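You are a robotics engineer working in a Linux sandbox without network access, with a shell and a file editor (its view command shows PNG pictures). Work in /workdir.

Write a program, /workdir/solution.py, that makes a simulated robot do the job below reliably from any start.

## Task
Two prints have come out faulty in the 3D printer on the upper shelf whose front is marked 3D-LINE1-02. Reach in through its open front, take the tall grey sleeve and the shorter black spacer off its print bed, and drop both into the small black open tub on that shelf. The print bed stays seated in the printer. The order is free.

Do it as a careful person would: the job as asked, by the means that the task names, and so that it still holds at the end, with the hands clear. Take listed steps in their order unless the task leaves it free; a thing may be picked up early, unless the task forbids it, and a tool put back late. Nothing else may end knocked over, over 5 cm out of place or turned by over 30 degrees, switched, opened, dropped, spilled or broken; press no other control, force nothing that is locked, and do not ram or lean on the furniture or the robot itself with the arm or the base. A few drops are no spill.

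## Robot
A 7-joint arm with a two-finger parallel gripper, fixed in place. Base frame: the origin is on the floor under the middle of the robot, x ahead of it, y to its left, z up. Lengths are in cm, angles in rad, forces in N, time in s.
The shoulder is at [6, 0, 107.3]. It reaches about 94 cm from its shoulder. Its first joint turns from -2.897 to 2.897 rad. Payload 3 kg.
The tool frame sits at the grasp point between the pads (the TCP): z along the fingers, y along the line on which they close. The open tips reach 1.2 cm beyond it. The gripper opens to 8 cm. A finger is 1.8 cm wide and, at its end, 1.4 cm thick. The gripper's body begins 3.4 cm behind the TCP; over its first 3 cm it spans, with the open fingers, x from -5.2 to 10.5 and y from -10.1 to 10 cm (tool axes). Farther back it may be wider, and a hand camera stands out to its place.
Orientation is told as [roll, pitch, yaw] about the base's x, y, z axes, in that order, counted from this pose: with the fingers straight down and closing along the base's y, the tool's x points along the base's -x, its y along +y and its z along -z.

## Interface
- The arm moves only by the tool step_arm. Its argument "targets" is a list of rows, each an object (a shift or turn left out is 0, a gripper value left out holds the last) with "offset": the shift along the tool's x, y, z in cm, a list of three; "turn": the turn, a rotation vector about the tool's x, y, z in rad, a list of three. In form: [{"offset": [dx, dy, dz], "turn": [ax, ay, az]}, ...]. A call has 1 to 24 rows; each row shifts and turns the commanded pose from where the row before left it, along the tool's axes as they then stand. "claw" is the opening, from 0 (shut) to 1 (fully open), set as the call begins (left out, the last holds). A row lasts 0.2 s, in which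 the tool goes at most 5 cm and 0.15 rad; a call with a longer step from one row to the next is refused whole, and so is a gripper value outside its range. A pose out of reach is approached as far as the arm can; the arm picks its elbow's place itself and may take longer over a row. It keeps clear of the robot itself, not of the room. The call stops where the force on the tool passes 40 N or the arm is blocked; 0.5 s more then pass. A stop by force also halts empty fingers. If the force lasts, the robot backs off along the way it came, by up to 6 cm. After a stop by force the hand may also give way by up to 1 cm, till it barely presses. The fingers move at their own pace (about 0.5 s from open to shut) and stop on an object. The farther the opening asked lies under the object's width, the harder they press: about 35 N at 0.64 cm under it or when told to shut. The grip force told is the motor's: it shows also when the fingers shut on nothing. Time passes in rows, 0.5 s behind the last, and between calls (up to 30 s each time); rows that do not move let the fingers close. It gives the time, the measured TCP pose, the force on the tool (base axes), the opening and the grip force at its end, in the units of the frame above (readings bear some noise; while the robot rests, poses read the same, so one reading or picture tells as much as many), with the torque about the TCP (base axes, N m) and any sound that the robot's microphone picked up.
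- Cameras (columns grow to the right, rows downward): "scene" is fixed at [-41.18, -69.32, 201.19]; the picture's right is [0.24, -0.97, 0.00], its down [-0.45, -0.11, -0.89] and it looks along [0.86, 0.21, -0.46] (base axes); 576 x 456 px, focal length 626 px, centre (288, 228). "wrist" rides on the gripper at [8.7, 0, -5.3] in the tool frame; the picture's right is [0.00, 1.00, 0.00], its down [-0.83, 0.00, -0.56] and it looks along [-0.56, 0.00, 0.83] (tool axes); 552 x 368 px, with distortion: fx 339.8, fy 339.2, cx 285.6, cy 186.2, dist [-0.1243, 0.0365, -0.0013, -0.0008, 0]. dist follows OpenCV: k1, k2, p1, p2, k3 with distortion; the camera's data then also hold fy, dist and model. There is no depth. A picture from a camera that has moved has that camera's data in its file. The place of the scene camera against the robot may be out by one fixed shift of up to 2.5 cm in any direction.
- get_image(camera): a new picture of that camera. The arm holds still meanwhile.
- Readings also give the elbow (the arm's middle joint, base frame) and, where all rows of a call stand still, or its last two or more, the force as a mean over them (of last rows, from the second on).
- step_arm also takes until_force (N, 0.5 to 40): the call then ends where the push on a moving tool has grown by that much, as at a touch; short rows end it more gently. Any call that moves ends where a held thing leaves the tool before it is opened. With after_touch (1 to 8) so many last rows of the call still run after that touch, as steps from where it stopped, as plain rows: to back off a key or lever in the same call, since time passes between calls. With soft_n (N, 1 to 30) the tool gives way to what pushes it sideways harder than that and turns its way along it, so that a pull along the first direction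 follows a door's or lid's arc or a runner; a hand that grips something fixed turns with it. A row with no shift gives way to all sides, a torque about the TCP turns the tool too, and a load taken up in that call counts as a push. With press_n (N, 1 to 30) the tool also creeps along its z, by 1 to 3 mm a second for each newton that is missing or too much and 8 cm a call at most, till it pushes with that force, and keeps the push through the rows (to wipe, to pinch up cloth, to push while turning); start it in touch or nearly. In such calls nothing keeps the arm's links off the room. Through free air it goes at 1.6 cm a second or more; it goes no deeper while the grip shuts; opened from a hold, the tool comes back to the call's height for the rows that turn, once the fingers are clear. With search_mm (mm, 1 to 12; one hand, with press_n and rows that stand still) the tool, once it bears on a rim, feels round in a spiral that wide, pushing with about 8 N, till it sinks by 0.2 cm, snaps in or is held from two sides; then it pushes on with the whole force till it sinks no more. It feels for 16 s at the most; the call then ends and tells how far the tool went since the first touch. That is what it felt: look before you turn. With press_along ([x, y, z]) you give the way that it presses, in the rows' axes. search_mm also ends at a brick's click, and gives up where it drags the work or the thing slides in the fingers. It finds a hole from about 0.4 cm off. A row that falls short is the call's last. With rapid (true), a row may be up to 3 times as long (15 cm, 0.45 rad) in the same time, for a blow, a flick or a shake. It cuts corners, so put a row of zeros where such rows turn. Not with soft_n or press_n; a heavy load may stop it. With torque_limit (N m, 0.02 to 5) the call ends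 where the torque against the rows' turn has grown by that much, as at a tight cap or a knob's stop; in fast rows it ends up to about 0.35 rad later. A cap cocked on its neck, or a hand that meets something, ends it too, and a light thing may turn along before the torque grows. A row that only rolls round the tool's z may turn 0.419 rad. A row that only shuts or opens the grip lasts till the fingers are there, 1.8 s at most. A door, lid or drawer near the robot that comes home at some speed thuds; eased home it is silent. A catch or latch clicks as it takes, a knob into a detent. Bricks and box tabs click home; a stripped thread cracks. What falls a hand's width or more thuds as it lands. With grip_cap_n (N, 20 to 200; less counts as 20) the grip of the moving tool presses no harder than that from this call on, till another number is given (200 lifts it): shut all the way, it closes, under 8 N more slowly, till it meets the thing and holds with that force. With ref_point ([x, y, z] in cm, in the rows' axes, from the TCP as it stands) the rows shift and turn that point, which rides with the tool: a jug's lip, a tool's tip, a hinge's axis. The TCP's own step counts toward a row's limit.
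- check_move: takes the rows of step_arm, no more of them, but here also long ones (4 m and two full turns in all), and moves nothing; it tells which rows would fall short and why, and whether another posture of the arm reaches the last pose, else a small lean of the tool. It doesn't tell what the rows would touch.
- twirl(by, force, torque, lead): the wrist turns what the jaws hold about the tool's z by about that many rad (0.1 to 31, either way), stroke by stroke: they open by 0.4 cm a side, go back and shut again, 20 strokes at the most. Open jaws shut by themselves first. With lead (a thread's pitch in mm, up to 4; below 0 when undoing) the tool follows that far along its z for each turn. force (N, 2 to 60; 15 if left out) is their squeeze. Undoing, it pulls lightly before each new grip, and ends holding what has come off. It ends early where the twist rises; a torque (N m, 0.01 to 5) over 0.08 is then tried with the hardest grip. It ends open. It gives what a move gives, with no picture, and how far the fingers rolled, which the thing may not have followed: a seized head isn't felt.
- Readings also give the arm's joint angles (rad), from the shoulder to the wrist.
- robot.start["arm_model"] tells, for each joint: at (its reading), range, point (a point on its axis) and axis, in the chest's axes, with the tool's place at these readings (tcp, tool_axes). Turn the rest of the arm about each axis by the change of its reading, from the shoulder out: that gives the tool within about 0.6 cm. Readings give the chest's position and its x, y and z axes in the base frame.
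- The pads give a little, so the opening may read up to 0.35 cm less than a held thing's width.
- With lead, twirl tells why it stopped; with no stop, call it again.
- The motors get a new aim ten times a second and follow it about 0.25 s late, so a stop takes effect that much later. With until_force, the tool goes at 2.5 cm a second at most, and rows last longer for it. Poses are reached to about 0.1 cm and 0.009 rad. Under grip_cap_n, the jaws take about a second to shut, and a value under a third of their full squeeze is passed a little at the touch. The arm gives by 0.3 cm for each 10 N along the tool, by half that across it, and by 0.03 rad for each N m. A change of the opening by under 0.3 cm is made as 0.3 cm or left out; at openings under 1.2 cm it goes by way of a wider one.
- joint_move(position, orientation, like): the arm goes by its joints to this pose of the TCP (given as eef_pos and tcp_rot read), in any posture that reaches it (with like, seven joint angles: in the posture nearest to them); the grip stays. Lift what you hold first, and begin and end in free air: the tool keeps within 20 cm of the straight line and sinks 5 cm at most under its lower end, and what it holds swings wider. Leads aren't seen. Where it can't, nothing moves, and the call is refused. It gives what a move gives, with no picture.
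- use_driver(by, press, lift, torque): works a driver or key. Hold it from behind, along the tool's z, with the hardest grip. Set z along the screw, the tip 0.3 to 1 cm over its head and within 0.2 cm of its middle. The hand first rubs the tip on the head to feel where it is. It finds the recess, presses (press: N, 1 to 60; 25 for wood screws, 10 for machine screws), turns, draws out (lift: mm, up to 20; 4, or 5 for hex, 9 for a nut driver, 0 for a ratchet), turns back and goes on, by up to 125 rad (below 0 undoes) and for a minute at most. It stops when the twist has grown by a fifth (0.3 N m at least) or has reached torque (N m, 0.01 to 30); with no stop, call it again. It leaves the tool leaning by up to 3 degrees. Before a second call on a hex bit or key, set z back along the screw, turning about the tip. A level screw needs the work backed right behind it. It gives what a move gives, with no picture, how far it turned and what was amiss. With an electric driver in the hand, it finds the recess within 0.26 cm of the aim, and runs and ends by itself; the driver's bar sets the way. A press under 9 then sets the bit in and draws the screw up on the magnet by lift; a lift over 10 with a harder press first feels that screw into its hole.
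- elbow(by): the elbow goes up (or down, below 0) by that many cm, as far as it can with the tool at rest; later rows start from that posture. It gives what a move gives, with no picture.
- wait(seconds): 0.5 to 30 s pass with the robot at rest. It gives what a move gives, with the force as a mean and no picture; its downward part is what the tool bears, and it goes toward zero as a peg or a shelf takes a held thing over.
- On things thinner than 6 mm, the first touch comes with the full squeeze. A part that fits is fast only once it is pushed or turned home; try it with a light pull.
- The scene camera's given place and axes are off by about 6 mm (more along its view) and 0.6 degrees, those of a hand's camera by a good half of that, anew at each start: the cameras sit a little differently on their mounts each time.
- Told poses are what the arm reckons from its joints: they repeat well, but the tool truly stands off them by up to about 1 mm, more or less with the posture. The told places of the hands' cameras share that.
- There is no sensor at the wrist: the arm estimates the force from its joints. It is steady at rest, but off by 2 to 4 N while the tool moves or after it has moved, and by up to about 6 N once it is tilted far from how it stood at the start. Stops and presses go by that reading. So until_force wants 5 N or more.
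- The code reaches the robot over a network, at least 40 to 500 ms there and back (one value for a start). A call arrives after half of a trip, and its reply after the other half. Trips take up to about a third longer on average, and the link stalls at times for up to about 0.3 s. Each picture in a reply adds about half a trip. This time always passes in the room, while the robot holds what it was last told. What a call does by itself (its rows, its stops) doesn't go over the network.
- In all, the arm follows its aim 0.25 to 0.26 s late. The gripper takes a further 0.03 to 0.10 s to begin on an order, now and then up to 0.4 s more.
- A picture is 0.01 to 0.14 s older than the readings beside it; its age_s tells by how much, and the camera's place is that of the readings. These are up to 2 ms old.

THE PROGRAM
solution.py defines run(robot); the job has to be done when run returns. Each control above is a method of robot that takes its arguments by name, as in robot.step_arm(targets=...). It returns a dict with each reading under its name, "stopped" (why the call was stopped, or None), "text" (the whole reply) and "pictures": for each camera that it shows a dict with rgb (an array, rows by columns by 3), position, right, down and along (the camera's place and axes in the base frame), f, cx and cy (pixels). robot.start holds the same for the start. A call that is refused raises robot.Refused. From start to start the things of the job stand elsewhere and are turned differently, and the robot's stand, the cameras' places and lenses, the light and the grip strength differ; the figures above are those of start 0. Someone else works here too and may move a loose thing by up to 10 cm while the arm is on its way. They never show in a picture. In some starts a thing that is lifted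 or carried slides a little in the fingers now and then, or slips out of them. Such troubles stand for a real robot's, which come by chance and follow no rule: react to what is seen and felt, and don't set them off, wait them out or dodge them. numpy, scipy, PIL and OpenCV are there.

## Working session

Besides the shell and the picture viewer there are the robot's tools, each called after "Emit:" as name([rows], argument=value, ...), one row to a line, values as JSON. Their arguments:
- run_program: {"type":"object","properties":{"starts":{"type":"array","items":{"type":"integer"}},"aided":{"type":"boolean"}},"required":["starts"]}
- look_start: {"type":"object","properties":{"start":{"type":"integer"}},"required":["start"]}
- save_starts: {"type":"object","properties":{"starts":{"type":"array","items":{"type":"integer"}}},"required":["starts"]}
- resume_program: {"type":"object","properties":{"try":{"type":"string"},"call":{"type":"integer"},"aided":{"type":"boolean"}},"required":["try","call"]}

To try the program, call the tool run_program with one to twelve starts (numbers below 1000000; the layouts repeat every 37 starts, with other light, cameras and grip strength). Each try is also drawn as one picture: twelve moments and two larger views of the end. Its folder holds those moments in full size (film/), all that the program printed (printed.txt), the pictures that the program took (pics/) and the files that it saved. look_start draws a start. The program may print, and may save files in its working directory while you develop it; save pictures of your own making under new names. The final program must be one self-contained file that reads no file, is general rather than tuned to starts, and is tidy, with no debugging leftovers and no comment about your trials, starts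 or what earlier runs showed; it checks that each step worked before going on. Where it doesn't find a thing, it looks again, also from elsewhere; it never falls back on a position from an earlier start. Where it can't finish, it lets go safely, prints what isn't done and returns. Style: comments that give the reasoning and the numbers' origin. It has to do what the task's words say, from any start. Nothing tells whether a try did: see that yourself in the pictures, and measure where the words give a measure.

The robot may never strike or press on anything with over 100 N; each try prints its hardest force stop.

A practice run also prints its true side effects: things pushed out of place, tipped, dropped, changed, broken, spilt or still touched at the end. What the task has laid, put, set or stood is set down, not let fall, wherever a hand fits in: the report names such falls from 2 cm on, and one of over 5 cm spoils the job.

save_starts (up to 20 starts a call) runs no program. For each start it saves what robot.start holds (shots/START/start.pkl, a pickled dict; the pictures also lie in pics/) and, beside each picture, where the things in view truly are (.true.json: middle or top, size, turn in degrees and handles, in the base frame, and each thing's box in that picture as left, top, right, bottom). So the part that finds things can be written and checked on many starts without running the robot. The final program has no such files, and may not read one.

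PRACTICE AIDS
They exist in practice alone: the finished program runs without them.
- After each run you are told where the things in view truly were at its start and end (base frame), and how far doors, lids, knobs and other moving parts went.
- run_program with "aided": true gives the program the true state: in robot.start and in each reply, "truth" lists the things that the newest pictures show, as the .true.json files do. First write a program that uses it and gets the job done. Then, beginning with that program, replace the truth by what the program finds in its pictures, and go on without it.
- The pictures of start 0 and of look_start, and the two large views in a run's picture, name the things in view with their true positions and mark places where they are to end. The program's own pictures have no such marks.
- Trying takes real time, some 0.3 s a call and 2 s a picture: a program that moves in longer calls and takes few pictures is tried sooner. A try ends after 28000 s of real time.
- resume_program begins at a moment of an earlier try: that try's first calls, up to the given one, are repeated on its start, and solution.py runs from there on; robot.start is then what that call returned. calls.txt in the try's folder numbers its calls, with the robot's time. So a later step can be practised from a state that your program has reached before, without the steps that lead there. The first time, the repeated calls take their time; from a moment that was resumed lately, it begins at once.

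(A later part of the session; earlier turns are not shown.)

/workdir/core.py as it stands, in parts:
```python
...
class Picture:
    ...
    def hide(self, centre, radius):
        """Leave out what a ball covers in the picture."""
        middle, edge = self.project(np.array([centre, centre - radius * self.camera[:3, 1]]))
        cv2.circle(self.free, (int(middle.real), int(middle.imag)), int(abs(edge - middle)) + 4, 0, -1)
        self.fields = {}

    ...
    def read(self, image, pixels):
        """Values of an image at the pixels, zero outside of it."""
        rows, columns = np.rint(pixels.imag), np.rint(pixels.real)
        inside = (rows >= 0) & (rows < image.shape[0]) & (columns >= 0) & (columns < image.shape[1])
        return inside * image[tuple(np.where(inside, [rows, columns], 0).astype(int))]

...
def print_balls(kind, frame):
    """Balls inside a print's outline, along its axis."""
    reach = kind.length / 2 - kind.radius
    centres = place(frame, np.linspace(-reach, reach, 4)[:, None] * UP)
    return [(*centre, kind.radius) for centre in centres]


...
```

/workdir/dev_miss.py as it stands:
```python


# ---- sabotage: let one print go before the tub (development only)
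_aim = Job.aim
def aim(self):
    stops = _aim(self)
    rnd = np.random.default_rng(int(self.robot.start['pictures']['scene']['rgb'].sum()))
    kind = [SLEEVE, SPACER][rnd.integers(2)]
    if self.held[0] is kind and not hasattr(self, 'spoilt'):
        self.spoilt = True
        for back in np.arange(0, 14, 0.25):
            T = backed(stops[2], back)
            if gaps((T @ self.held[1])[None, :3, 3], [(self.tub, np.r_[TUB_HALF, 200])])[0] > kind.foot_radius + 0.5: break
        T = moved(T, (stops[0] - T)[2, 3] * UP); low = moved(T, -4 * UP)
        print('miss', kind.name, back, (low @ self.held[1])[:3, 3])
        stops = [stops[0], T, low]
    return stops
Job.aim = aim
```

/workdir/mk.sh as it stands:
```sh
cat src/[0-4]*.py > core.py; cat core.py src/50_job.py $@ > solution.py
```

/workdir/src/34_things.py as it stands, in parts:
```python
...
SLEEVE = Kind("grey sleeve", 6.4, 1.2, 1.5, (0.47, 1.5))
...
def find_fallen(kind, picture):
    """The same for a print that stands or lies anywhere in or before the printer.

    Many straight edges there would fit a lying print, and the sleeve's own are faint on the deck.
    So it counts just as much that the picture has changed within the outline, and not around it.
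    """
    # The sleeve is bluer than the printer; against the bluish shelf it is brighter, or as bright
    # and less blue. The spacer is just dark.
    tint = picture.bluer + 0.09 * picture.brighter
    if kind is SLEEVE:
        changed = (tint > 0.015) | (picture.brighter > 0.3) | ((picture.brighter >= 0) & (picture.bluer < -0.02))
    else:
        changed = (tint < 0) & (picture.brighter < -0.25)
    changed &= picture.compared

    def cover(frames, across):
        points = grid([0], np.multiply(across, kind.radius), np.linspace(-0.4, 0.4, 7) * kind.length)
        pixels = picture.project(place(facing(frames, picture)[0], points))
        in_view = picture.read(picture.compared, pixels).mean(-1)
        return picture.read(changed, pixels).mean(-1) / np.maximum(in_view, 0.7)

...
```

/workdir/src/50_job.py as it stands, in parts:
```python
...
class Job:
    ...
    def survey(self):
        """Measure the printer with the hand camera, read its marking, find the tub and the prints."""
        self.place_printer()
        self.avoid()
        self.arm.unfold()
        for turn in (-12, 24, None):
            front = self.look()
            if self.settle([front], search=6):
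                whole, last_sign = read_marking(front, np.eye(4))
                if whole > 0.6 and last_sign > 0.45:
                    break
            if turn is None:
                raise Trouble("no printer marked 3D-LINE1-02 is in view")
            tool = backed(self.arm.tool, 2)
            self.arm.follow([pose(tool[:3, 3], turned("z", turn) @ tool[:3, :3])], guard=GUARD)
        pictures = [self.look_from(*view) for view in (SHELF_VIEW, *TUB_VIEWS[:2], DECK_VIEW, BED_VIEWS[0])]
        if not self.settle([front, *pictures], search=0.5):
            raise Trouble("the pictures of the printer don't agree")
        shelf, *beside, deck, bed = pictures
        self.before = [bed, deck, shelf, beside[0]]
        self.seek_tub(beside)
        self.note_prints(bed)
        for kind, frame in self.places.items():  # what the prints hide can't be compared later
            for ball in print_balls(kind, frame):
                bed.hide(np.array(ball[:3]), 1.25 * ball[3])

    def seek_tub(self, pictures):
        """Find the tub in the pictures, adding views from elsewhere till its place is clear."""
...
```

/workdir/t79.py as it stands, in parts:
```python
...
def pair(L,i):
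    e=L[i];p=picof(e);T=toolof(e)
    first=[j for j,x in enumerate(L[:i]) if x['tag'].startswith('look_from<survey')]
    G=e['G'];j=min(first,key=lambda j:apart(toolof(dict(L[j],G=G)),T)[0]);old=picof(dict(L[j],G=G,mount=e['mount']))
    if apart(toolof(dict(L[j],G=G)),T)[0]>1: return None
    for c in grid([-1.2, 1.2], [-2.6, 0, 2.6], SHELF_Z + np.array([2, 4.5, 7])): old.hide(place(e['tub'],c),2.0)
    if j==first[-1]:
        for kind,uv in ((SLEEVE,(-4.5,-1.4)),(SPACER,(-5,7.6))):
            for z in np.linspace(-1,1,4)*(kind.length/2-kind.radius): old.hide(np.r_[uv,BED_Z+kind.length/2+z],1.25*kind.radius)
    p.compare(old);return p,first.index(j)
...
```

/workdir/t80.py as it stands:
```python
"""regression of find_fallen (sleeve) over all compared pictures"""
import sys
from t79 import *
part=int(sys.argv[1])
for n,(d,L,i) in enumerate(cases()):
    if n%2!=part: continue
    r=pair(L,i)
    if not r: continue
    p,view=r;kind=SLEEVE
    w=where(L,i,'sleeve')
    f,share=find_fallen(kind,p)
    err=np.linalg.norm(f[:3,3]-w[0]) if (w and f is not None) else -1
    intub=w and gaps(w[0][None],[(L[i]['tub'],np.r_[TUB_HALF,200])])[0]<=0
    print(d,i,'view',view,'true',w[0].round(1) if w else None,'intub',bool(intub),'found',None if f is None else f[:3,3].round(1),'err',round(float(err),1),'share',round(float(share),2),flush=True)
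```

```bash
cd /workdir && cat > cmp80.py <<'E'
import sys
def rd(t):
    D={}
    for k in '01':
        for l in open(f'o80{t}{k}.txt'):
            w=l.split();D[(w[0],int(w[1]))]=(float(w[-3]),float(w[-1]),l.strip())
    return D
A,B=rd(sys.argv[1]),rd(sys.argv[2])
import numpy as np
for name,D in (('old',A),('new',B)):
    good=[v for v in D.values() if 0<=v[0]<1.0]; bad=[v for v in D.values() if not 0<=v[0]<1.0]
    print(name,'true found',sum(v[1]>0.57 for v in good),'false >0.57',sum(v[1]>0.57 for v in bad),'false>0.5',sum(v[1]>0.5 for v in bad))
for k in sorted(A):
    a,b=A[k],B[k]
    if abs(a[1]-b[1])>0.04 and max(a[1],b[1])>0.5 or (b[1]>0.55 and not 0<=b[0]<1): print(b[2],'| old',a[0],a[1])
E
python cmp80.py a b
```

```text
old true found 74 false >0.57 14 false>0.5 40
new true found 86 false >0.57 14 false>0.5 47
020_start38 12 view 3 true None intub False found [ -4.8  -1.4 149.9] err -1.0 share 0.53 | old -1.0 0.43
020_start40 13 view 0 true [-13.2 -20.9 147.9] intub False found [-12.  -20.9 146. ] err 2.2 share 0.65 | old 2.2 0.65
020_start47 11 view 4 true [-11.3 -24.  146.1] intub False found [ -0.7  -5.1 149.8] err 22.0 share 0.6 | old 22.0 0.6
020_start47 18 view 4 true [-11.3 -24.  146.1] intub False found [ -0.7  -5.1 149.8] err 22.0 share 0.56 | old 22.0 0.56
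020_start48 12 view 3 true [-13.7 -26.5 147.9] intub False found [-13.6 -26.4 147.9] err 0.1 share 0.74 | old 0.1 0.69
020_start48 21 view 3 true None intub False found [-13.6 -26.4 147.9] err -1.0 share 0.74 | old -1.0 0.7
020_start48 23 view 1 true None intub False found [-13.6 -26.4 147.9] err -1.0 share 0.84 | old -1.0 0.84
020_start50 12 view 3 true None intub False found [ -4.9  -1.4 149.9] err -1.0 share 0.56 | old -1.0 0.48
021_start40 10 view 3 true [-15.  -26.1 147.9] intub False found [-15.  -26.2 147.9] err 0.1 share 0.76 | old 0.1 0.68
021_start40 27 view 3 true [-19.2 -29.7 142.5] intub False found [ -5.2  -1.2 149.8] err 32.6 share 0.56 | old 33.7 0.49
021_start40 28 view 1 true [-19.2 -29.7 142.5] intub False found [-20.  -40.2 140.3] err 10.8 share 0.56 | old 8.1 0.56
021_start40 31 view 3 true [-19.2 -29.7 142.5] intub False found [ -5.2  -1.3 149.9] err 32.5 share 0.52 | old 33.7 0.46
021_start40 32 view 1 true [-19.2 -29.7 142.5] intub False found [-20.  -40.2 140.3] err 10.8 share 0.6 | old 10.8 0.6
021_start40 36 view 3 true [-19.1 -29.8 142.5] intub False found [ -4.6  -1.5 149.8] err 32.7 share 0.57 | old 7.3 0.38
021_start40 37 view 1 true [-19.1 -29.8 142.5] intub False found [-22.  -37.8 140.2] err 8.9 share 0.62 | old 8.9 0.62
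021_start42 15 view 3 true [-24.4 -41.  140.1] intub False found [ -1.8   0.  149.9] err 47.8 share 0.6 | old 47.8 0.6
021_start42 22 view 1 true [-24.4 -41.  140.1] intub False found [-24.  -40.9 140.2] err 0.5 share 0.74 | old 0.5 0.62
021_start42 24 view 3 true [-24.4 -41.  140.1] intub False found [ -1.8   0.1 149.9] err 47.9 share 0.59 | old 47.9 0.52
021_start42 27 view 3 true [-24.4 -41.  140.1] intub False found [ -1.8   0.1 149.9] err 47.9 share 0.56 | old 47.9 0.49
021_start47 19 view 4 true [ -9.5 -20.3 146.1] intub False found [ -0.7  -5.1 149.8] err 18.0 share 0.58 | old 18.0 0.58
021_start47 21 view 4 true [ -9.5 -20.3 146.1] intub False found [ -0.7  -5.1 149.8] err 18.0 share 0.59 | old 18.0 0.59
021_start48 10 view 3 true [-13.  -27.4 147.9] intub False found [-12.9 -27.4 147.9] err 0.1 share 0.72 | old 0.1 0.67
021_start51 10 view 3 true [-22.1 -35.7 140.3] intub False found [-22.4 -36.  140.2] err 0.4 share 0.7 | old 2.7 0.43
021_start51 11 view 1 true [-22.1 -35.7 140.3] intub False found [-22.4 -35.9 140.3] err 0.3 share 0.79 | old 0.3 0.67
021_start51 16 view 3 true [-22.1 -35.7 140.3] intub False found [-22.4 -35.9 140.2] err 0.3 share 0.79 | old 2.8 0.4
021_start51 17 view 1 true [-22.1 -35.7 140.3] intub False found [-22.3 -35.9 140.3] err 0.3 share 0.78 | old 0.3 0.7
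021_start51 20 view 3 true [-22.1 -35.7 140.3] intub False found [-22.4 -36.1 140.3] err 0.5 share 0.69 | old 2.6 0.39
021_start51 21 view 1 true [-22.1 -35.7 140.3] intub False found [-22.3 -35.8 140.3] err 0.2 share 0.77 | old 0.2 0.72
021_start51 24 view 3 true [-22.1 -35.7 140.3] intub False found [-22.5 -36.  140.2] err 0.4 share 0.75 | old 2.2 0.42
021_start51 25 view 1 true [-22.1 -35.7 140.3] intub False found [-22.4 -35.7 140.3] err 0.3 share 0.82 | old 0.3 0.68
021_start51 28 view 3 true [-22.1 -35.7 140.3] intub False found [-22.4 -35.9 140.2] err 0.3 share 0.77 | old 2.6 0.46
021_start51 29 view 1 true [-22.1 -35.7 140.3] intub False found [-22.4 -35.9 140.3] err 0.3 share 0.75 | old 0.3 0.65
021_start51 34 view 3 true [-22.1 -35.7 140.3] intub False found [-22.4 -36.2 140.3] err 0.6 share 0.7 | old 2.7 0.42
021_start51 35 view 1 true [-22.1 -35.7 140.3] intub False found [-22.4 -35.7 140.2] err 0.3 share 0.78 | old 0.3 0.67
021_start51 41 view 3 true [-22.1 -35.7 140.3] intub False found [-22.5 -35.9 140.2] err 0.4 share 0.78 | old 2.6 0.48
021_start51 42 view 1 true [-22.1 -35.7 140.3] intub False found [-22.4 -35.9 140.3] err 0.3 share 0.8 | old 0.3 0.68
021_start51 45 view 3 true [-22.1 -35.7 140.3] intub False found [-22.3 -36.2 140.3] err 0.5 share 0.71 | old 2.3 0.44
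021_start51 46 view 1 true [-22.1 -35.7 140.3] intub False found [-22.4 -35.8 140.3] err 0.3 share 0.81 | old 0.3 0.74
021_start51 51 view 3 true [-22.1 -35.7 140.3] intub False found [-22.4 -35.9 140.2] err 0.3 share 0.79 | old 2.2 0.44
021_start51 52 view 1 true [-22.1 -35.7 140.3] intub False found [-22.3 -35.9 140.3] err 0.3 share 0.76 | old 0.3 0.7
028_start141 21 view 3 true [-12.6 -39.2 142.5] intub True found [ -4.8  -1.4 149.9] err 39.2 share 0.53 | old 39.0 0.44
029_start114 13 view 4 true [-14.  -34.6 142.5] intub True found [-14.5  -1.2 146.1] err 33.7 share 0.59 | old 33.7 0.59
029_start114 16 view 4 true [-14.  -34.6 142.5] intub True found [-15.6   1.4 146.1] err 36.2 share 0.6 | old 36.2 0.6
029_start119 14 view 4 true [-12.8 -37.7 140.7] intub True found [-14.5   2.1 146. ] err 40.2 share 0.64 | old 40.2 0.64
039_start120 14 view 4 true None intub False found [  0.1   4.9 149.8] err -1.0 share 0.56 | old -1.0 0.56
040_start129 15 view 4 true [-16.  -36.1 140.7] intub True found [ -0.7  -5.1 149.8] err 35.8 share 0.59 | old 35.8 0.59
046_start224 19 view 1 true [-17.6 -30.8 140.3] intub False found [-17.7 -30.8 140.3] err 0.1 share 0.51 | old -1.0 0.0
046_start225 11 view 1 true [-19.2 -22.3 140.3] intub False found [-19.2 -22.4 140.3] err 0.1 share 0.9 | old 11.9 0.62
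046_start228 11 view 1 true [-22.  -33.1 140.3] intub False found [-22.1 -33.2 140.3] err 0.2 share 0.73 | old 3.4 0.32
046_start228 18 view 1 true [-22.  -33.1 140.3] intub False found [-22.1 -33.2 140.3] err 0.2 share 0.75 | old 3.8 0.37
```

```bash
cd /workdir && python - <<'E'
p='src/34_things.py'; s=open(p).read()
old=s[s.index("    # The sleeve is bluer than the printer; against"):s.index("    def cover(frames, across):")]
new='''    brighter, bluer = picture.brighter, picture.bluer
    tint = bluer + 0.09 * brighter
    if kind is SLEEVE:  # it is bluer than the printer, and brighter or less blue than the shelf
        changed = (tint > 0.015) | (brighter > 0.3) | ((brighter >= 0) & (bluer < -0.02))
    else:               # the spacer is just dark
        changed = (tint < 0) & (brighter < -0.25)
    changed &= picture.compared

'''
open(p,'w').write(s.replace(old,new))
p='src/50_job.py'; s=open(p).read()
old='''            for ball in print_balls(kind, frame):
                bed.hide(np.array(ball[:3]), 1.25 * ball[3])
'''
new='''            for ball in print_balls(kind, frame):
                for picture in (bed, deck):
                    picture.hide(np.array(ball[:3]), 1.25 * ball[3])
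'''
assert old in s
open(p,'w').write(s.replace(old,new))
s=open('t79.py').read().replace("if j==first[-1]:","if j in first[-2:]:");open('t79.py','w').write(s)
E
export OMP_NUM_THREADS=1; sh mk.sh; (python t80.py 0 > o80c0.txt & python t80.py 1 > o80c1.txt; wait); python cmp80.py b c; sh mk.sh devlog.py dev_miss.py
```

```text
old true found 86 false >0.57 14 false>0.5 47
new true found 86 false >0.57 12 false>0.5 33
020_start38 12 view 3 true None intub False found [ -4.8  -3.1 149.8] err -1.0 share 0.29 | old -1.0 0.53
020_start40 13 view 0 true [-13.2 -20.9 147.9] intub False found [-12.  -20.9 146. ] err 2.2 share 0.65 | old 2.2 0.65
020_start43 12 view 3 true None intub False found [ -4.9  -3.1 149.8] err -1.0 share 0.36 | old -1.0 0.51
020_start47 11 view 4 true [-11.3 -24.  146.1] intub False found [ -0.7  -5.1 149.8] err 22.0 share 0.6 | old 22.0 0.6
020_start47 18 view 4 true [-11.3 -24.  146.1] intub False found [ -0.7  -5.1 149.8] err 22.0 share 0.56 | old 22.0 0.56
020_start48 21 view 3 true None intub False found [-13.6 -26.4 147.9] err -1.0 share 0.74 | old -1.0 0.74
020_start48 23 view 1 true None intub False found [-13.6 -26.4 147.9] err -1.0 share 0.84 | old -1.0 0.84
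020_start50 12 view 3 true None intub False found [ -1.4  -5.2 149.9] err -1.0 share 0.48 | old -1.0 0.56
021_start40 27 view 3 true [-19.2 -29.7 142.5] intub False found [-18.  -26.7 142.1] err 3.3 share 0.34 | old 32.6 0.56
021_start40 28 view 1 true [-19.2 -29.7 142.5] intub False found [-20.  -40.2 140.3] err 10.8 share 0.56 | old 10.8 0.56
021_start40 31 view 3 true [-19.2 -29.7 142.5] intub False found [-18.1 -26.7 142.1] err 3.3 share 0.33 | old 32.5 0.52
021_start40 32 view 1 true [-19.2 -29.7 142.5] intub False found [-20.  -40.2 140.3] err 10.8 share 0.6 | old 10.8 0.6
021_start40 36 view 3 true [-19.1 -29.8 142.5] intub False found [-26.  -30.  140.2] err 7.3 share 0.43 | old 32.7 0.57
021_start40 37 view 1 true [-19.1 -29.8 142.5] intub False found [-22.  -37.8 140.2] err 8.9 share 0.62 | old 8.9 0.62
021_start42 15 view 3 true [-24.4 -41.  140.1] intub False found [ -2.9  -3.4 149.9] err 44.4 share 0.33 | old 47.8 0.6
021_start42 24 view 3 true [-24.4 -41.  140.1] intub False found [ -1.9  -3.4 149.9] err 44.8 share 0.39 | old 47.9 0.59
021_start42 27 view 3 true [-24.4 -41.  140.1] intub False found [ -4.3  -4.  149.8] err 43.3 share 0.34 | old 47.9 0.56
021_start47 19 view 4 true [ -9.5 -20.3 146.1] intub False found [ -0.7  -5.1 149.8] err 18.0 share 0.58 | old 18.0 0.58
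021_start47 21 view 4 true [ -9.5 -20.3 146.1] intub False found [ -0.7  -5.1 149.8] err 18.0 share 0.59 | old 18.0 0.59
027_start107 19 view 3 true [-11.9 -36.6 142.5] intub True found [ -1.9  -3.6 149.9] err 35.3 share 0.36 | old 35.1 0.51
028_start141 21 view 3 true [-12.6 -39.2 142.5] intub True found [ -4.8  -3.7 149.9] err 37.0 share 0.32 | old 39.2 0.53
029_start114 13 view 4 true [-14.  -34.6 142.5] intub True found [-14.5  -1.2 146.1] err 33.7 share 0.59 | old 33.7 0.59
029_start114 16 view 4 true [-14.  -34.6 142.5] intub True found [-15.6   1.4 146.1] err 36.2 share 0.6 | old 36.2 0.6
029_start119 14 view 4 true [-12.8 -37.7 140.7] intub True found [-14.5   2.1 146. ] err 40.2 share 0.64 | old 40.2 0.64
039_start120 14 view 4 true None intub False found [  0.1   4.9 149.8] err -1.0 share 0.56 | old -1.0 0.56
040_start129 15 view 4 true [-16.  -36.1 140.7] intub True found [ -0.7  -5.1 149.8] err 35.8 share 0.59 | old 35.8 0.59
040_start131 18 view 3 true [-15.9 -37.5 140.7] intub True found [ -1.5  -5.1 149.9] err 36.6 share 0.45 | old 38.9 0.53
```

Emit:
run_program(starts=[224,225,228], aided=true)

```text
start 224: the program ran to its end; ended at 258 s after 71 calls; force stops 0; side effects: none; picture: runs/047_start224/film.png
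truly, at the start (base frame, cm): printed sleeve middle [54.4, -40.3, 151.7], turned -135.0 degrees; purge tub middle [25.2, -63.8, 142.8], turned -40.0 degrees; printed spacer middle [60.5, -33.6, 150.5], turned -135.0 degrees
truly, at the end (base frame, cm): printed sleeve middle [21.9, -58.0, 140.3], turned -31.0 degrees; purge tub middle [25.2, -63.8, 142.8], turned -40.0 degrees; upper right printer start key middle [32.9, -44.8, 141.7], slid to -0.0 (shut 0.0, open 0.2); upper right printer bed-down key middle [29.6, -48.2, 141.7], slid to -0.0 (shut 0.0, open 0.2); upper right printer top lid middle [57.8, -41.6, 175.2], turned to -0.0 degrees (shut 0.0, open 100.0); print bed middle [58.6, -42.5, 148.1], turned -135.0 degrees; upper right printer middle [58.6, -42.5, 157.2], turned -135.0 degrees; upper right printer bed lift middle [61.2, -45.1, 146.6], slid to -0.0 (shut -0.2, open 16.9)
truly, parts that move: upper right printer top lid turns from 0 (shut) to 100 (open) degrees: -0 at the start, -0 to -0 on the way, -0 at the end; upper right printer bed lift slides from -2 (shut) to 169 (open) mm: -0 at the start, -0 to -0 on the way, -0 at the end; upper right printer start key slides from 0 (shut) to 2 (open) mm: -0 at the start, -0 to -0 on the way, -0 at the end; upper right printer power switch turns from -11 (shut) to 11 (open) degrees: 11 at the start, 11 to 11 on the way, 11 at the end; upper right printer bed-down key slides from 0 (shut) to 2 (open) mm: -0 at the start, -0 to -0 on the way, -0 at the end
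miss grey sleeve 9.0 [-13.96 -33.48 148.78]
Trying again: the grey sleeve has missed the tub.
Trying again: the arm has no room to grip the grey sleeve.
Trying again: the arm has no room to grip the grey sleeve.
Giving up: the arm has no room to grip the grey sleeve.
Not done: the grey sleeve isn't known to be in the tub.

start 225: the program ran to its end; ended at 183 s after 75 calls; force stops 0; side effects: none; picture: runs/047_start225/film.png
truly, at the start (base frame, cm): printed sleeve middle [58.0, 50.9, 151.7], turned -45.0 degrees; purge tub middle [73.9, 18.2, 142.8], turned -81.0 degrees; printed spacer middle [51.3, 56.9, 150.5], turned -45.0 degrees; upper right printer bed-down key middle [65.9, 26.0, 141.7], slid to -0.0 (shut 0.0, open 0.2); upper right printer start key middle [62.5, 29.4, 141.7], slid to -0.0 (shut 0.0, open 0.2)
truly, at the end (base frame, cm): printed sleeve middle [75.6, 19.2, 142.5], turned -154.0 degrees; purge tub middle [73.9, 18.3, 142.8], turned -81.0 degrees; printed spacer middle [72.1, 17.8, 141.3], turned -93.0 degrees; upper right printer start key middle [62.5, 29.4, 141.7], slid to -0.0 (shut 0.0, open 0.2); upper right printer bed-down key middle [65.9, 26.0, 141.7], slid to -0.0 (shut 0.0, open 0.2); upper right printer top lid middle [59.3, 54.2, 175.2], turned to -0.0 degrees (shut 0.0, open 100.0); print bed middle [60.2, 55.1, 148.1], turned -45.0 degrees; upper right printer middle [60.2, 55.1, 157.2], turned -45.0 degrees; upper right printer bed lift middle [62.7, 57.7, 146.6], slid to -0.0 (shut -0.2, open 16.9)
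truly, parts that move: upper right printer bed-down key slides from 0 (shut) to 2 (open) mm: -0 at the start, -0 to -0 on the way, -0 at the end; upper right printer start key slides from 0 (shut) to 2 (open) mm: -0 at the start, -0 to -0 on the way, -0 at the end; upper right printer bed lift slides from -2 (shut) to 169 (open) mm: -0 at the start, -0 to -0 on the way, -0 at the end; upper right printer top lid turns from 0 (shut) to 100 (open) degrees: -0 at the start, -0 to -0 on the way, -0 at the end; upper right printer power switch turns from -11 (shut) to 11 (open) degrees: 11 at the start, 11 to 11 on the way, 11 at the end
miss grey sleeve 9.0 [-19.55 -29.19 148.83]
Trying again: the grey sleeve has missed the tub.

start 228: the program ran to its end; ended at 240 s after 86 calls; force stops 0; side effects: none; picture: runs/047_start228/film.png
truly, at the start (base frame, cm): printed sleeve middle [62.0, -5.0, 151.7], turned -90.0 degrees; purge tub middle [57.0, -40.1, 142.8], turned 72.0 degrees; printed spacer middle [61.5, 4.0, 150.5], turned -90.0 degrees; upper right printer start key middle [50.0, -23.4, 141.7], slid to -0.0 (shut 0.0, open 0.2); print bed middle [66.5, -3.6, 148.1], turned -90.0 degrees; upper right printer bed lift middle [70.1, -3.6, 146.6], slid to -0.0 (shut -0.2, open 16.9); upper right printer middle [66.5, -3.6, 157.2], turned -90.0 degrees
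truly, at the end (base frame, cm): printed sleeve middle [59.0, -41.1, 142.5], turned -88.0 degrees; purge tub middle [57.2, -40.2, 142.8], turned 72.0 degrees; upper right printer start key middle [50.0, -23.4, 141.7], slid to -0.0 (shut 0.0, open 0.2); upper right printer bed-down key middle [50.0, -28.2, 141.7], slid to -0.0 (shut 0.0, open 0.2); upper right printer top lid middle [65.3, -3.6, 175.2], turned to -0.0 degrees (shut 0.0, open 100.0); print bed middle [66.5, -3.6, 148.1], turned -90.0 degrees; upper right printer middle [66.5, -3.6, 157.2], turned -90.0 degrees; upper right printer bed lift middle [70.1, -3.6, 146.6], slid to -0.0 (shut -0.2, open 16.9)
truly, parts that move: upper right printer start key slides from 0 (shut) to 2 (open) mm: -0 at the start, -0 to -0 on the way, -0 at the end; upper right printer bed lift slides from -2 (shut) to 169 (open) mm: -0 at the start, -0 to -0 on the way, -0 at the end; upper right printer top lid turns from 0 (shut) to 100 (open) degrees: -0 at the start, -0 to -0 on the way, -0 at the end; upper right printer print head slides from -211 (shut) to 211 (open) mm: -205 at the start, -205 to -205 on the way, -205 at the end; upper right printer power switch turns from -11 (shut) to 11 (open) degrees: 11 at the start, 11 to 11 on the way, 11 at the end; upper right printer bed-down key slides from 0 (shut) to 2 (open) mm: -0 at the start, -0 to -0 on the way, -0 at the end
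miss grey sleeve 9.0 [-14.87 -31.51 148.85]
Trying again: the grey sleeve has missed the tub.
```

```bash
cd /workdir && sh mk.sh && python names.py solution.py | grep -v "unused local"; awk 'length>108' solution.py | wc -l; grep -n "open(\|pickle\|truth" solution.py; cp solution.py solution_v3.py; rm -rf src_bak5; cp -r src src_bak5; cat uend.py
```

```text
unused globals ['run']
0
"""last close look into the tub of each unaided try of a run"""
import sys,glob,cv2,numpy as np
ims=[]
for d in sorted(glob.glob(f'runs/{sys.argv[1]}_*')):
    fs=sorted(glob.glob(d+'/pics/*_wrist.png'))
    im=cv2.imread(fs[-2]).astype(np.float32)[90:350,130:450]
    im=cv2.GaussianBlur(im,(0,0),1.0)
    lo=np.percentile(im,0.5); hi=np.percentile(im,60)*1.6
    im=np.uint8(255*np.clip((im-lo*0.8)/(hi-lo*0.8),0,1)**0.6)
    cv2.putText(im,d.split('start')[1],(5,20),0,0.6,(0,255,255),2); ims.append(im)
while len(ims)%4: ims.append(ims[0]*0)
cv2.imwrite('view/s.png',np.vstack([np.hstack(ims[k:k+4]) for k in range(0,len(ims),4)]))
```

Emit:
run_program(starts=[229,230,231,232,233,234,235,236,237,238,239,240])

```text
start 229: the program ran to its end; ended at 154 s after 61 calls; force stops 0; side effects: none; picture: runs/048_start229/film.png
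truly, at the start (base frame, cm): printed sleeve middle [33.2, -54.4, 151.7], turned -135.0 degrees; purge tub middle [0.1, -73.6, 142.8], turned 24.0 degrees; printed spacer middle [39.2, -47.7, 150.5], turned -135.0 degrees; printed spacer middle [49.5, -17.0, 140.9], turned -135.0 degrees; upper right printer power switch middle [42.3, -27.9, 142.0], turned to 11.0 degrees (shut -11.0, open 11.0)
truly, at the end (base frame, cm): printed sleeve middle [2.3, -73.8, 142.5], turned 157.0 degrees; purge tub middle [1.1, -73.1, 142.8], turned 27.0 degrees; upper right printer start key middle [11.7, -59.0, 141.7], slid to -0.0 (shut 0.0, open 0.2); upper right printer bed-down key middle [8.3, -62.4, 141.7], slid to -0.0 (shut 0.0, open 0.2); upper right printer top lid middle [36.6, -55.8, 175.2], turned to -0.0 degrees (shut 0.0, open 100.0); print bed middle [37.4, -56.6, 148.1], turned -135.0 degrees; upper right printer middle [37.4, -56.6, 157.2], turned -135.0 degrees; upper right printer bed lift middle [40.0, -59.2, 146.6], slid to -0.0 (shut -0.2, open 16.9); upper right printer power switch middle [42.3, -27.9, 142.0], turned to 11.0 degrees (shut -11.0, open 11.0)
truly, parts that move: upper right printer power switch turns from -11 (shut) to 11 (open) degrees: 11 at the start, 11 to 11 on the way, 11 at the end; upper right printer bed lift slides from -2 (shut) to 169 (open) mm: -0 at the start, -0 to -0 on the way, -0 at the end; upper right printer top lid turns from 0 (shut) to 100 (open) degrees: -0 at the start, -0 to -0 on the way, -0 at the end; upper right printer start key slides from 0 (shut) to 2 (open) mm: -0 at the start, -0 to -0 on the way, -0 at the end; upper right dry box latch turns from 0 (shut) to 80 (open) degrees: 0 at the start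, 0 to 0 on the way, 0 at the end; upper right printer bed-down key slides from 0 (shut) to 2 (open) mm: -0 at the start, -0 to -0 on the way, -0 at the end
Trying again: the black spacer is no longer where it was.

start 230: the program ran to its end; ended at 144 s after 55 calls; force stops 0; side effects: none; picture: runs/048_start230/film.png
truly, at the start (base frame, cm): printed sleeve middle [47.0, -10.0, 151.7], turned -90.0 degrees; purge tub middle [38.8, -47.1, 142.8], turned -46.0 degrees; printed spacer middle [46.5, -1.0, 150.5], turned -90.0 degrees; lower right printer top lid middle [53.0, 2.1, 91.0], turned to -0.0 degrees (shut 0.0, open 100.0); lower right printer bed lift middle [57.8, 2.1, 72.5], slid to 10.1 (shut -0.2, open 16.9); lower right printer middle [54.2, 2.1, 73.0], turned -90.0 degrees; upper right printer power switch middle [34.7, 15.2, 142.0], turned to 11.0 degrees (shut -11.0, open 11.0)
truly, at the end (base frame, cm): printed sleeve middle [39.1, -46.7, 142.5], turned -99.0 degrees; purge tub middle [38.8, -46.6, 142.8], turned -49.0 degrees; upper right printer start key middle [35.0, -28.4, 141.7], slid to -0.0 (shut 0.0, open 0.2); upper right printer bed-down key middle [35.0, -33.2, 141.7], slid to -0.0 (shut 0.0, open 0.2); upper right printer top lid middle [50.3, -8.6, 175.2], turned to -0.0 degrees (shut 0.0, open 100.0); print bed middle [51.5, -8.6, 148.1], turned -90.0 degrees; upper right printer middle [51.5, -8.6, 157.2], turned -90.0 degrees; upper right printer bed lift middle [55.1, -8.6, 146.6], slid to 0.0 (shut -0.2, open 16.9)
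truly, parts that move: lower right printer top lid turns from 0 (shut) to 100 (open) degrees: -0 at the start, -0 to -0 on the way, -0 at the end; lower right printer bed lift slides from -2 (shut) to 169 (open) mm: 101 at the start, 101 to 101 on the way, 101 at the end; upper right printer power switch turns from -11 (shut) to 11 (open) degrees: 11 at the start, 11 to 11 on the way, 11 at the end; upper right printer bed-down key slides from 0 (shut) to 2 (open) mm: -0 at the start, -0 to -0 on the way, -0 at the end; upper right printer start key slides from 0 (shut) to 2 (open) mm: -0 at the start, -0 to -0 on the way, -0 at the end; upper right printer top lid turns from 0 (shut) to 100 (open) degrees: -0 at the start, -0 to -0 on the way, -0 at the end; upper right printer bed lift slides from -2 (shut) to 169 (open) mm: -0 at the start, -0 to -0 on the way, 0 at the end

start 231: the program ran to its end; ended at 128 s after 52 calls; force stops 0; side effects: none; picture: runs/048_start231/film.png
truly, at the start (base frame, cm): printed sleeve middle [47.4, -54.4, 151.7], turned -135.0 degrees; purge tub middle [16.7, -73.5, 142.8], turned -138.0 degrees; printed spacer middle [53.4, -47.7, 150.5], turned -135.0 degrees; printed spacer middle [63.6, -17.0, 140.9], turned -135.0 degrees; upper right printer power switch middle [56.5, -27.9, 142.0], turned to 11.0 degrees (shut -11.0, open 11.0); upper right dry box latch middle [80.2, -6.5, 165.0], turned to 0.0 degrees (shut 0.0, open 80.0)
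truly, at the end (base frame, cm): printed sleeve middle [19.3, -73.0, 142.5], turned 168.0 degrees; purge tub middle [17.6, -72.7, 142.8], turned -134.0 degrees; upper right printer start key middle [25.9, -59.0, 141.7], slid to -0.0 (shut 0.0, open 0.2); upper right printer bed-down key middle [22.5, -62.4, 141.7], slid to -0.0 (shut 0.0, open 0.2); upper right printer top lid middle [50.7, -55.8, 175.2], turned to -0.0 degrees (shut 0.0, open 100.0); print bed middle [51.5, -56.6, 148.1], turned -135.0 degrees; upper right printer middle [51.5, -56.6, 157.2], turned -135.0 degrees; upper right printer bed lift middle [54.1, -59.2, 146.6], slid to -0.0 (shut -0.2, open 16.9)
truly, parts that move: upper right printer power switch turns from -11 (shut) to 11 (open) degrees: 11 at the start, 11 to 11 on the way, 11 at the end; upper right dry box latch turns from 0 (shut) to 80 (open) degrees: 0 at the start, 0 to 0 on the way, 0 at the end; upper right printer top lid turns from 0 (shut) to 100 (open) degrees: -0 at the start, -0 to -0 on the way, -0 at the end; upper right printer start key slides from 0 (shut) to 2 (open) mm: -0 at the start, -0 to -0 on the way, -0 at the end; upper right printer bed lift slides from -2 (shut) to 169 (open) mm: -0 at the start, -0 to -0 on the way, -0 at the end; upper right printer bed-down key slides from 0 (shut) to 2 (open) mm: -0 at the start, -0 to -0 on the way, -0 at the end

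start 232: the program ran to its end; ended at 133 s after 54 calls; force stops 0; side effects: none; picture: runs/048_start232/film.png
truly, at the start (base frame, cm): printed sleeve middle [40.3, 40.3, 151.7], turned -45.0 degrees; purge tub middle [60.4, 8.6, 142.8], turned 39.0 degrees; printed spacer middle [33.6, 46.3, 150.5], turned -45.0 degrees; upper right printer bed-down key middle [48.2, 15.4, 141.7], slid to -0.0 (shut 0.0, open 0.2); upper right printer start key middle [44.8, 18.8, 141.7], slid to -0.0 (shut 0.0, open 0.2)
truly, at the end (base frame, cm): purge tub middle [59.7, 8.8, 142.8], turned 37.0 degrees; upper right printer start key middle [44.8, 18.8, 141.7], slid to -0.0 (shut 0.0, open 0.2); upper right printer bed-down key middle [48.2, 15.4, 141.7], slid to -0.0 (shut 0.0, open 0.2); upper right printer top lid middle [41.6, 43.6, 175.2], turned to -0.0 degrees (shut 0.0, open 100.0); print bed middle [42.5, 44.5, 148.1], turned -45.0 degrees; upper right printer middle [42.5, 44.5, 157.2], turned -45.0 degrees; upper right printer bed lift middle [45.1, 47.0, 146.6], slid to 0.0 (shut -0.2, open 16.9)
truly, parts that move: upper right printer bed-down key slides from 0 (shut) to 2 (open) mm: -0 at the start, -0 to -0 on the way, -0 at the end; upper right printer start key slides from 0 (shut) to 2 (open) mm: -0 at the start, -0 to -0 on the way, -0 at the end; upper right printer bed lift slides from -2 (shut) to 169 (open) mm: -0 at the start, -0 to -0 on the way, 0 at the end; upper right printer top lid turns from 0 (shut) to 100 (open) degrees: -0 at the start, -0 to -0 on the way, -0 at the end; upper right printer power switch turns from -11 (shut) to 11 (open) degrees: 11 at the start, 11 to 11 on the way, 11 at the end

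start 233: the program ran to its end; ended at 121 s after 52 calls; force stops 0; side effects: none; picture: runs/048_start233/film.png
truly, at the start (base frame, cm): printed sleeve middle [54.4, 33.2, 151.7], turned -45.0 degrees; purge tub middle [74.8, -0.1, 142.8], turned -27.0 degrees; printed spacer middle [47.7, 39.2, 150.5], turned -45.0 degrees; upper right printer start key middle [59.0, 11.7, 141.7], slid to -0.0 (shut 0.0, open 0.2); upper right printer bed-down key middle [62.4, 8.3, 141.7], slid to -0.0 (shut 0.0, open 0.2)
truly, at the end (base frame, cm): printed sleeve middle [73.9, 2.4, 142.5], turned -65.0 degrees; purge tub middle [74.2, 0.4, 142.8], turned -22.0 degrees; printed spacer middle [73.0, -1.3, 141.3], turned -112.0 degrees; upper right printer start key middle [59.0, 11.7, 141.7], slid to -0.0 (shut 0.0, open 0.2); upper right printer bed-down key middle [62.4, 8.3, 141.7], slid to -0.0 (shut 0.0, open 0.2); upper right printer top lid middle [55.8, 36.6, 175.2], turned to -0.0 degrees (shut 0.0, open 100.0); print bed middle [56.6, 37.4, 148.1], turned -45.0 degrees; upper right printer middle [56.6, 37.4, 157.2], turned -45.0 degrees; upper right printer bed lift middle [59.2, 40.0, 146.6], slid to -0.0 (shut -0.2, open 16.9); upper right printer power switch middle [27.9, 42.3, 142.0], turned to 11.0 degrees (shut -11.0, open 11.0)
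truly, parts that move: upper right printer start key slides from 0 (shut) to 2 (open) mm: -0 at the start, -0 to -0 on the way, -0 at the end; upper right printer bed-down key slides from 0 (shut) to 2 (open) mm: -0 at the start, -0 to -0 on the way, -0 at the end; upper right printer bed lift slides from -2 (shut) to 169 (open) mm: -0 at the start, -0 to -0 on the way, -0 at the end; upper right printer power switch turns from -11 (shut) to 11 (open) degrees: 11 at the start, 11 to 11 on the way, 11 at the end; upper right printer top lid turns from 0 (shut) to 100 (open) degrees: -0 at the start, -0 to -0 on the way, -0 at the end

start 234: the program ran to its end; ended at 134 s after 60 calls; force stops 0; side effects: none; picture: runs/048_start234/film.png
truly, at the start (base frame, cm): printed sleeve middle [67.0, 10.0, 151.7], turned -90.0 degrees; purge tub middle [60.9, -24.5, 142.8], turned -50.0 degrees; printed spacer middle [66.5, 19.0, 150.5], turned -90.0 degrees; upper right printer start key middle [55.0, -8.4, 141.7], slid to -0.0 (shut 0.0, open 0.2); upper right printer bed-down key middle [55.0, -13.2, 141.7], slid to -0.0 (shut 0.0, open 0.2); snap hook middle [43.6, -37.0, 130.9], turned -90.0 degrees; print bed middle [71.5, 11.4, 148.1], turned -90.0 degrees
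truly, at the end (base frame, cm): printed sleeve middle [60.9, -21.4, 142.5], turned -132.0 degrees; purge tub middle [60.0, -23.3, 142.8], turned -50.0 degrees; printed spacer middle [59.7, -25.0, 141.3], turned -152.0 degrees; upper right printer start key middle [55.0, -8.4, 141.7], slid to -0.0 (shut 0.0, open 0.2); upper right printer bed-down key middle [55.0, -13.2, 141.7], slid to -0.0 (shut 0.0, open 0.2); upper right printer top lid middle [70.3, 11.4, 175.2], turned to -0.0 degrees (shut 0.0, open 100.0); print bed middle [71.5, 11.4, 148.1], turned -90.0 degrees; upper right printer middle [71.5, 11.4, 157.2], turned -90.0 degrees; upper right printer bed lift middle [75.1, 11.4, 146.6], slid to -0.0 (shut -0.2, open 16.9)
truly, parts that move: upper right printer start key slides from 0 (shut) to 2 (open) mm: -0 at the start, -0 to -0 on the way, -0 at the end; upper right printer bed-down key slides from 0 (shut) to 2 (open) mm: -0 at the start, -0 to -0 on the way, -0 at the end; upper right printer top lid turns from 0 (shut) to 100 (open) degrees: -0 at the start, -0 to -0 on the way, -0 at the end; upper right printer bed lift slides from -2 (shut) to 169 (open) mm: -0 at the start, -0 to -0 on the way, -0 at the end; upper right printer power switch turns from -11 (shut) to 11 (open) degrees: 11 at the start, 11 to 11 on the way, 11 at the end
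Trying again: the black spacer is no longer where it was.

start 235: the program ran to its end; ended at 137 s after 53 calls; force stops 0; side effects: none; picture: runs/048_start235/film.png
truly, at the start (base frame, cm): printed sleeve middle [54.4, 54.4, 151.7], turned -45.0 degrees; purge tub middle [75.1, 26.7, 142.8], turned 149.0 degrees; printed spacer middle [47.7, 60.5, 150.5], turned -45.0 degrees; upper right printer bed-down key middle [62.4, 29.6, 141.7], slid to -0.0 (shut 0.0, open 0.2); upper right printer start key middle [59.0, 32.9, 141.7], slid to -0.0 (shut 0.0, open 0.2)
truly, at the end (base frame, cm): printed sleeve middle [74.1, 28.6, 142.5], turned -88.0 degrees; purge tub middle [74.4, 27.4, 142.8], turned 156.0 degrees; printed spacer middle [74.3, 25.2, 141.3], turned -104.0 degrees; upper right printer start key middle [59.0, 32.9, 141.7], slid to -0.0 (shut 0.0, open 0.2); upper right printer bed-down key middle [62.4, 29.6, 141.7], slid to -0.0 (shut 0.0, open 0.2); upper right printer top lid middle [55.8, 57.8, 175.2], turned to -0.0 degrees (shut 0.0, open 100.0); print bed middle [56.6, 58.6, 148.1], turned -45.0 degrees; upper right printer middle [56.6, 58.6, 157.2], turned -45.0 degrees; upper right printer bed lift middle [59.2, 61.2, 146.6], slid to -0.0 (shut -0.2, open 16.9)
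truly, parts that move: upper right printer bed-down key slides from 0 (shut) to 2 (open) mm: -0 at the start, -0 to -0 on the way, -0 at the end; upper right printer start key slides from 0 (shut) to 2 (open) mm: -0 at the start, -0 to -0 on the way, -0 at the end; upper right printer top lid turns from 0 (shut) to 100 (open) degrees: -0 at the start, -0 to -0 on the way, -0 at the end; upper right printer bed lift slides from -2 (shut) to 169 (open) mm: -0 at the start, -0 to -0 on the way, -0 at the end; upper right printer power switch turns from -11 (shut) to 11 (open) degrees: 11 at the start, 11 to 11 on the way, 11 at the end

start 236: the program ran to its end; ended at 139 s after 55 calls; force stops 0; side effects: none; picture: runs/048_start236/film.png
truly, at the start (base frame, cm): printed sleeve middle [72.0, -5.0, 151.7], turned -90.0 degrees; purge tub middle [67.4, -41.4, 142.8], turned 31.0 degrees; printed spacer middle [71.5, 4.0, 150.5], turned -90.0 degrees; upper right printer start key middle [60.0, -23.4, 141.7], slid to -0.0 (shut 0.0, open 0.2); upper right printer bed-down key middle [60.0, -28.2, 141.7], slid to -0.0 (shut 0.0, open 0.2); upper right printer power switch middle [59.7, 20.2, 142.0], turned to 11.0 degrees (shut -11.0, open 11.0); print bed middle [76.5, -3.6, 148.1], turned -90.0 degrees; upper right printer bed lift middle [80.1, -3.6, 146.6], slid to -0.0 (shut -0.2, open 16.9); upper right printer middle [76.5, -3.6, 157.2], turned -90.0 degrees; printed spacer middle [57.0, 33.0, 140.9], turned -90.0 degrees
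truly, at the end (base frame, cm): printed sleeve middle [66.8, -41.0, 142.5], turned -136.0 degrees; purge tub middle [66.4, -39.9, 142.8], turned 31.0 degrees; printed spacer middle [65.2, -37.7, 141.3], turned -137.0 degrees; upper right printer start key middle [60.0, -23.4, 141.7], slid to -0.0 (shut 0.0, open 0.2); upper right printer bed-down key middle [60.0, -28.2, 141.7], slid to -0.0 (shut 0.0, open 0.2); upper right printer top lid middle [75.3, -3.6, 175.2], turned to -0.0 degrees (shut 0.0, open 100.0); print bed middle [76.5, -3.6, 148.1], turned -90.0 degrees; upper right printer middle [76.5, -3.6, 157.2], turned -90.0 degrees; upper right printer bed lift middle [80.1, -3.6, 146.6], slid to -0.0 (shut -0.2, open 16.9)
truly, parts that move: upper right printer start key slides from 0 (shut) to 2 (open) mm: -0 at the start, -0 to -0 on the way, -0 at the end; upper right printer bed-down key slides from 0 (shut) to 2 (open) mm: -0 at the start, -0 to -0 on the way, -0 at the end; upper right printer power switch turns from -11 (shut) to 11 (open) degrees: 11 at the start, 11 to 11 on the way, 11 at the end; upper right printer bed lift slides from -2 (shut) to 169 (open) mm: -0 at the start, -0 to -0 on the way, -0 at the end; upper right printer top lid turns from 0 (shut) to 100 (open) degrees: -0 at the start, -0 to -0 on the way, -0 at the end

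start 237: the program ran to its end; ended at 144 s after 53 calls; force stops 0; side effects: none; picture: runs/048_start237/film.png
truly, at the start (base frame, cm): printed sleeve middle [57.0, 0.0, 151.7], turned -90.0 degrees; purge tub middle [52.7, -36.2, 142.8], turned -133.0 degrees; printed spacer middle [56.5, 9.0, 150.5], turned -90.0 degrees; print bed middle [61.5, 1.4, 148.1], turned -90.0 degrees; upper right printer bed lift middle [65.1, 1.4, 146.6], slid to -0.0 (shut -0.2, open 16.9)
truly, at the end (base frame, cm): printed sleeve middle [52.0, -34.3, 142.7], turned -135.0 degrees; purge tub middle [52.3, -35.6, 142.8], turned -131.0 degrees; printed spacer middle [53.5, -38.3, 143.2], turned -151.0 degrees; upper right printer start key middle [45.0, -18.4, 141.7], slid to -0.0 (shut 0.0, open 0.2); upper right printer bed-down key middle [45.0, -23.2, 141.7], slid to -0.0 (shut 0.0, open 0.2); upper right printer top lid middle [60.3, 1.4, 175.2], turned to -0.0 degrees (shut 0.0, open 100.0); print bed middle [61.5, 1.4, 148.1], turned -90.0 degrees; upper right printer middle [61.5, 1.4, 157.2], turned -90.0 degrees; upper right printer bed lift middle [65.1, 1.4, 146.6], slid to -0.0 (shut -0.2, open 16.9)
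truly, parts that move: upper right printer bed lift slides from -2 (shut) to 169 (open) mm: -0 at the start, -0 to -0 on the way, -0 at the end; upper right printer top lid turns from 0 (shut) to 100 (open) degrees: -0 at the start, -0 to -0 on the way, -0 at the end; upper right printer power switch turns from -11 (shut) to 11 (open) degrees: 11 at the start, 11 to 11 on the way, 11 at the end; upper right printer print head slides from -211 (shut) to 211 (open) mm: -205 at the start, -205 to -205 on the way, -205 at the end; upper right printer start key slides from 0 (shut) to 2 (open) mm: -0 at the start, -0 to -0 on the way, -0 at the end; upper right printer bed-down key slides from 0 (shut) to 2 (open) mm: -0 at the start, -0 to -0 on the way, -0 at the end

start 238: the program ran to its end; ended at 125 s after 55 calls; force stops 0; side effects: none; picture: runs/048_start238/film.png
truly, at the start (base frame, cm): printed sleeve middle [33.2, -54.4, 151.7], turned -135.0 degrees; purge tub middle [2.3, -75.0, 142.8], turned -78.0 degrees; printed spacer middle [39.2, -47.7, 150.5], turned -135.0 degrees; printed spacer middle [49.5, -17.0, 140.9], turned -135.0 degrees; upper right printer power switch middle [42.3, -27.9, 142.0], turned to 11.0 degrees (shut -11.0, open 11.0)
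truly, at the end (base frame, cm): purge tub middle [3.0, -74.7, 142.8], turned -81.0 degrees; upper right printer start key middle [11.7, -59.0, 141.7], slid to -0.0 (shut 0.0, open 0.2); upper right printer bed-down key middle [8.3, -62.4, 141.7], slid to -0.0 (shut 0.0, open 0.2); upper right printer top lid middle [36.6, -55.8, 175.2], turned to -0.0 degrees (shut 0.0, open 100.0); print bed middle [37.4, -56.6, 148.1], turned -135.0 degrees; upper right printer middle [37.4, -56.6, 157.2], turned -135.0 degrees; upper right printer bed lift middle [40.0, -59.2, 146.6], slid to -0.0 (shut -0.2, open 16.9); upper right printer power switch middle [42.3, -27.9, 142.0], turned to 11.0 degrees (shut -11.0, open 11.0)
truly, parts that move: upper right printer power switch turns from -11 (shut) to 11 (open) degrees: 11 at the start, 11 to 11 on the way, 11 at the end; upper right printer bed lift slides from -2 (shut) to 169 (open) mm: -0 at the start, -0 to -0 on the way, -0 at the end; upper right printer start key slides from 0 (shut) to 2 (open) mm: -0 at the start, -0 to -0 on the way, -0 at the end; upper right printer top lid turns from 0 (shut) to 100 (open) degrees: -0 at the start, -0 to -0 on the way, -0 at the end; upper right printer bed-down key slides from 0 (shut) to 2 (open) mm: -0 at the start, -0 to -0 on the way, -0 at the end

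start 239: the program ran to its end; ended at 130 s after 53 calls; force stops 0; side effects: none; picture: runs/048_start239/film.png
truly, at the start (base frame, cm): printed sleeve middle [47.4, 47.4, 151.7], turned -45.0 degrees; purge tub middle [67.7, 16.1, 142.8], turned -166.0 degrees; printed spacer middle [40.7, 53.4, 150.5], turned -45.0 degrees; upper right printer bed-down key middle [55.3, 22.5, 141.7], slid to -0.0 (shut 0.0, open 0.2); upper right printer start key middle [51.9, 25.9, 141.7], slid to -0.0 (shut 0.0, open 0.2)
truly, at the end (base frame, cm): printed sleeve middle [65.5, 18.4, 142.5], turned -71.0 degrees; purge tub middle [66.9, 16.3, 142.8], turned -164.0 degrees; printed spacer middle [67.1, 14.4, 141.3], turned -118.0 degrees; upper right printer start key middle [51.9, 25.9, 141.7], slid to -0.0 (shut 0.0, open 0.2); upper right printer bed-down key middle [55.3, 22.5, 141.7], slid to -0.0 (shut 0.0, open 0.2); upper right printer top lid middle [48.7, 50.7, 175.2], turned to -0.0 degrees (shut 0.0, open 100.0); print bed middle [49.6, 51.5, 148.1], turned -45.0 degrees; upper right printer middle [49.6, 51.5, 157.2], turned -45.0 degrees; upper right printer bed lift middle [52.1, 54.1, 146.6], slid to -0.0 (shut -0.2, open 16.9); upper right printer power switch middle [20.8, 56.5, 142.0], turned to 11.0 degrees (shut -11.0, open 11.0)
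truly, parts that move: upper right printer bed-down key slides from 0 (shut) to 2 (open) mm: -0 at the start, -0 to -0 on the way, -0 at the end; upper right printer start key slides from 0 (shut) to 2 (open) mm: -0 at the start, -0 to -0 on the way, -0 at the end; upper right printer top lid turns from 0 (shut) to 100 (open) degrees: -0 at the start, -0 to -0 on the way, -0 at the end; upper right printer power switch turns from -11 (shut) to 11 (open) degrees: 11 at the start, 11 to 11 on the way, 11 at the end; upper right printer bed lift slides from -2 (shut) to 169 (open) mm: -0 at the start, -0 to -0 on the way, -0 at the end

start 240: the program ran to its end; ended at 136 s after 55 calls; force stops 0; side effects: none; picture: runs/048_start240/film.png
truly, at the start (base frame, cm): printed sleeve middle [33.2, 33.2, 151.7], turned -45.0 degrees; purge tub middle [51.0, 0.8, 142.8], turned 41.0 degrees; printed spacer middle [26.5, 39.2, 150.5], turned -45.0 degrees; upper right printer bed-down key middle [41.1, 8.3, 141.7], slid to -0.0 (shut 0.0, open 0.2); upper right printer start key middle [37.8, 11.7, 141.7], slid to -0.0 (shut 0.0, open 0.2)
truly, at the end (base frame, cm): purge tub middle [50.5, 1.1, 142.8], turned 38.0 degrees; printed spacer middle [50.6, 2.8, 143.1], turned -174.0 degrees; upper right printer start key middle [37.8, 11.7, 141.7], slid to -0.0 (shut 0.0, open 0.2); upper right printer bed-down key middle [41.1, 8.3, 141.7], slid to -0.0 (shut 0.0, open 0.2); upper right printer top lid middle [34.6, 36.6, 175.2], turned to -0.0 degrees (shut 0.0, open 100.0); print bed middle [35.4, 37.4, 148.1], turned -45.0 degrees; upper right printer middle [35.4, 37.4, 157.2], turned -45.0 degrees; upper right printer bed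 lift middle [38.0, 40.0, 146.6], slid to -0.0 (shut -0.2, open 16.9)
truly, parts that move: upper right printer bed-down key slides from 0 (shut) to 2 (open) mm: -0 at the start, -0 to -0 on the way, -0 at the end; upper right printer start key slides from 0 (shut) to 2 (open) mm: -0 at the start, -0 to -0 on the way, -0 at the end; upper right printer bed lift slides from -2 (shut) to 169 (open) mm: -0 at the start, -0 to -0 on the way, -0 at the end; upper right printer top lid turns from 0 (shut) to 100 (open) degrees: -0 at the start, -0 to -0 on the way, -0 at the end; upper right printer power switch turns from -11 (shut) to 11 (open) degrees: 11 at the start, 11 to 11 on the way, 11 at the end
```

```bash
cd /workdir && python uend.py 048
```

```text
(no output)
```

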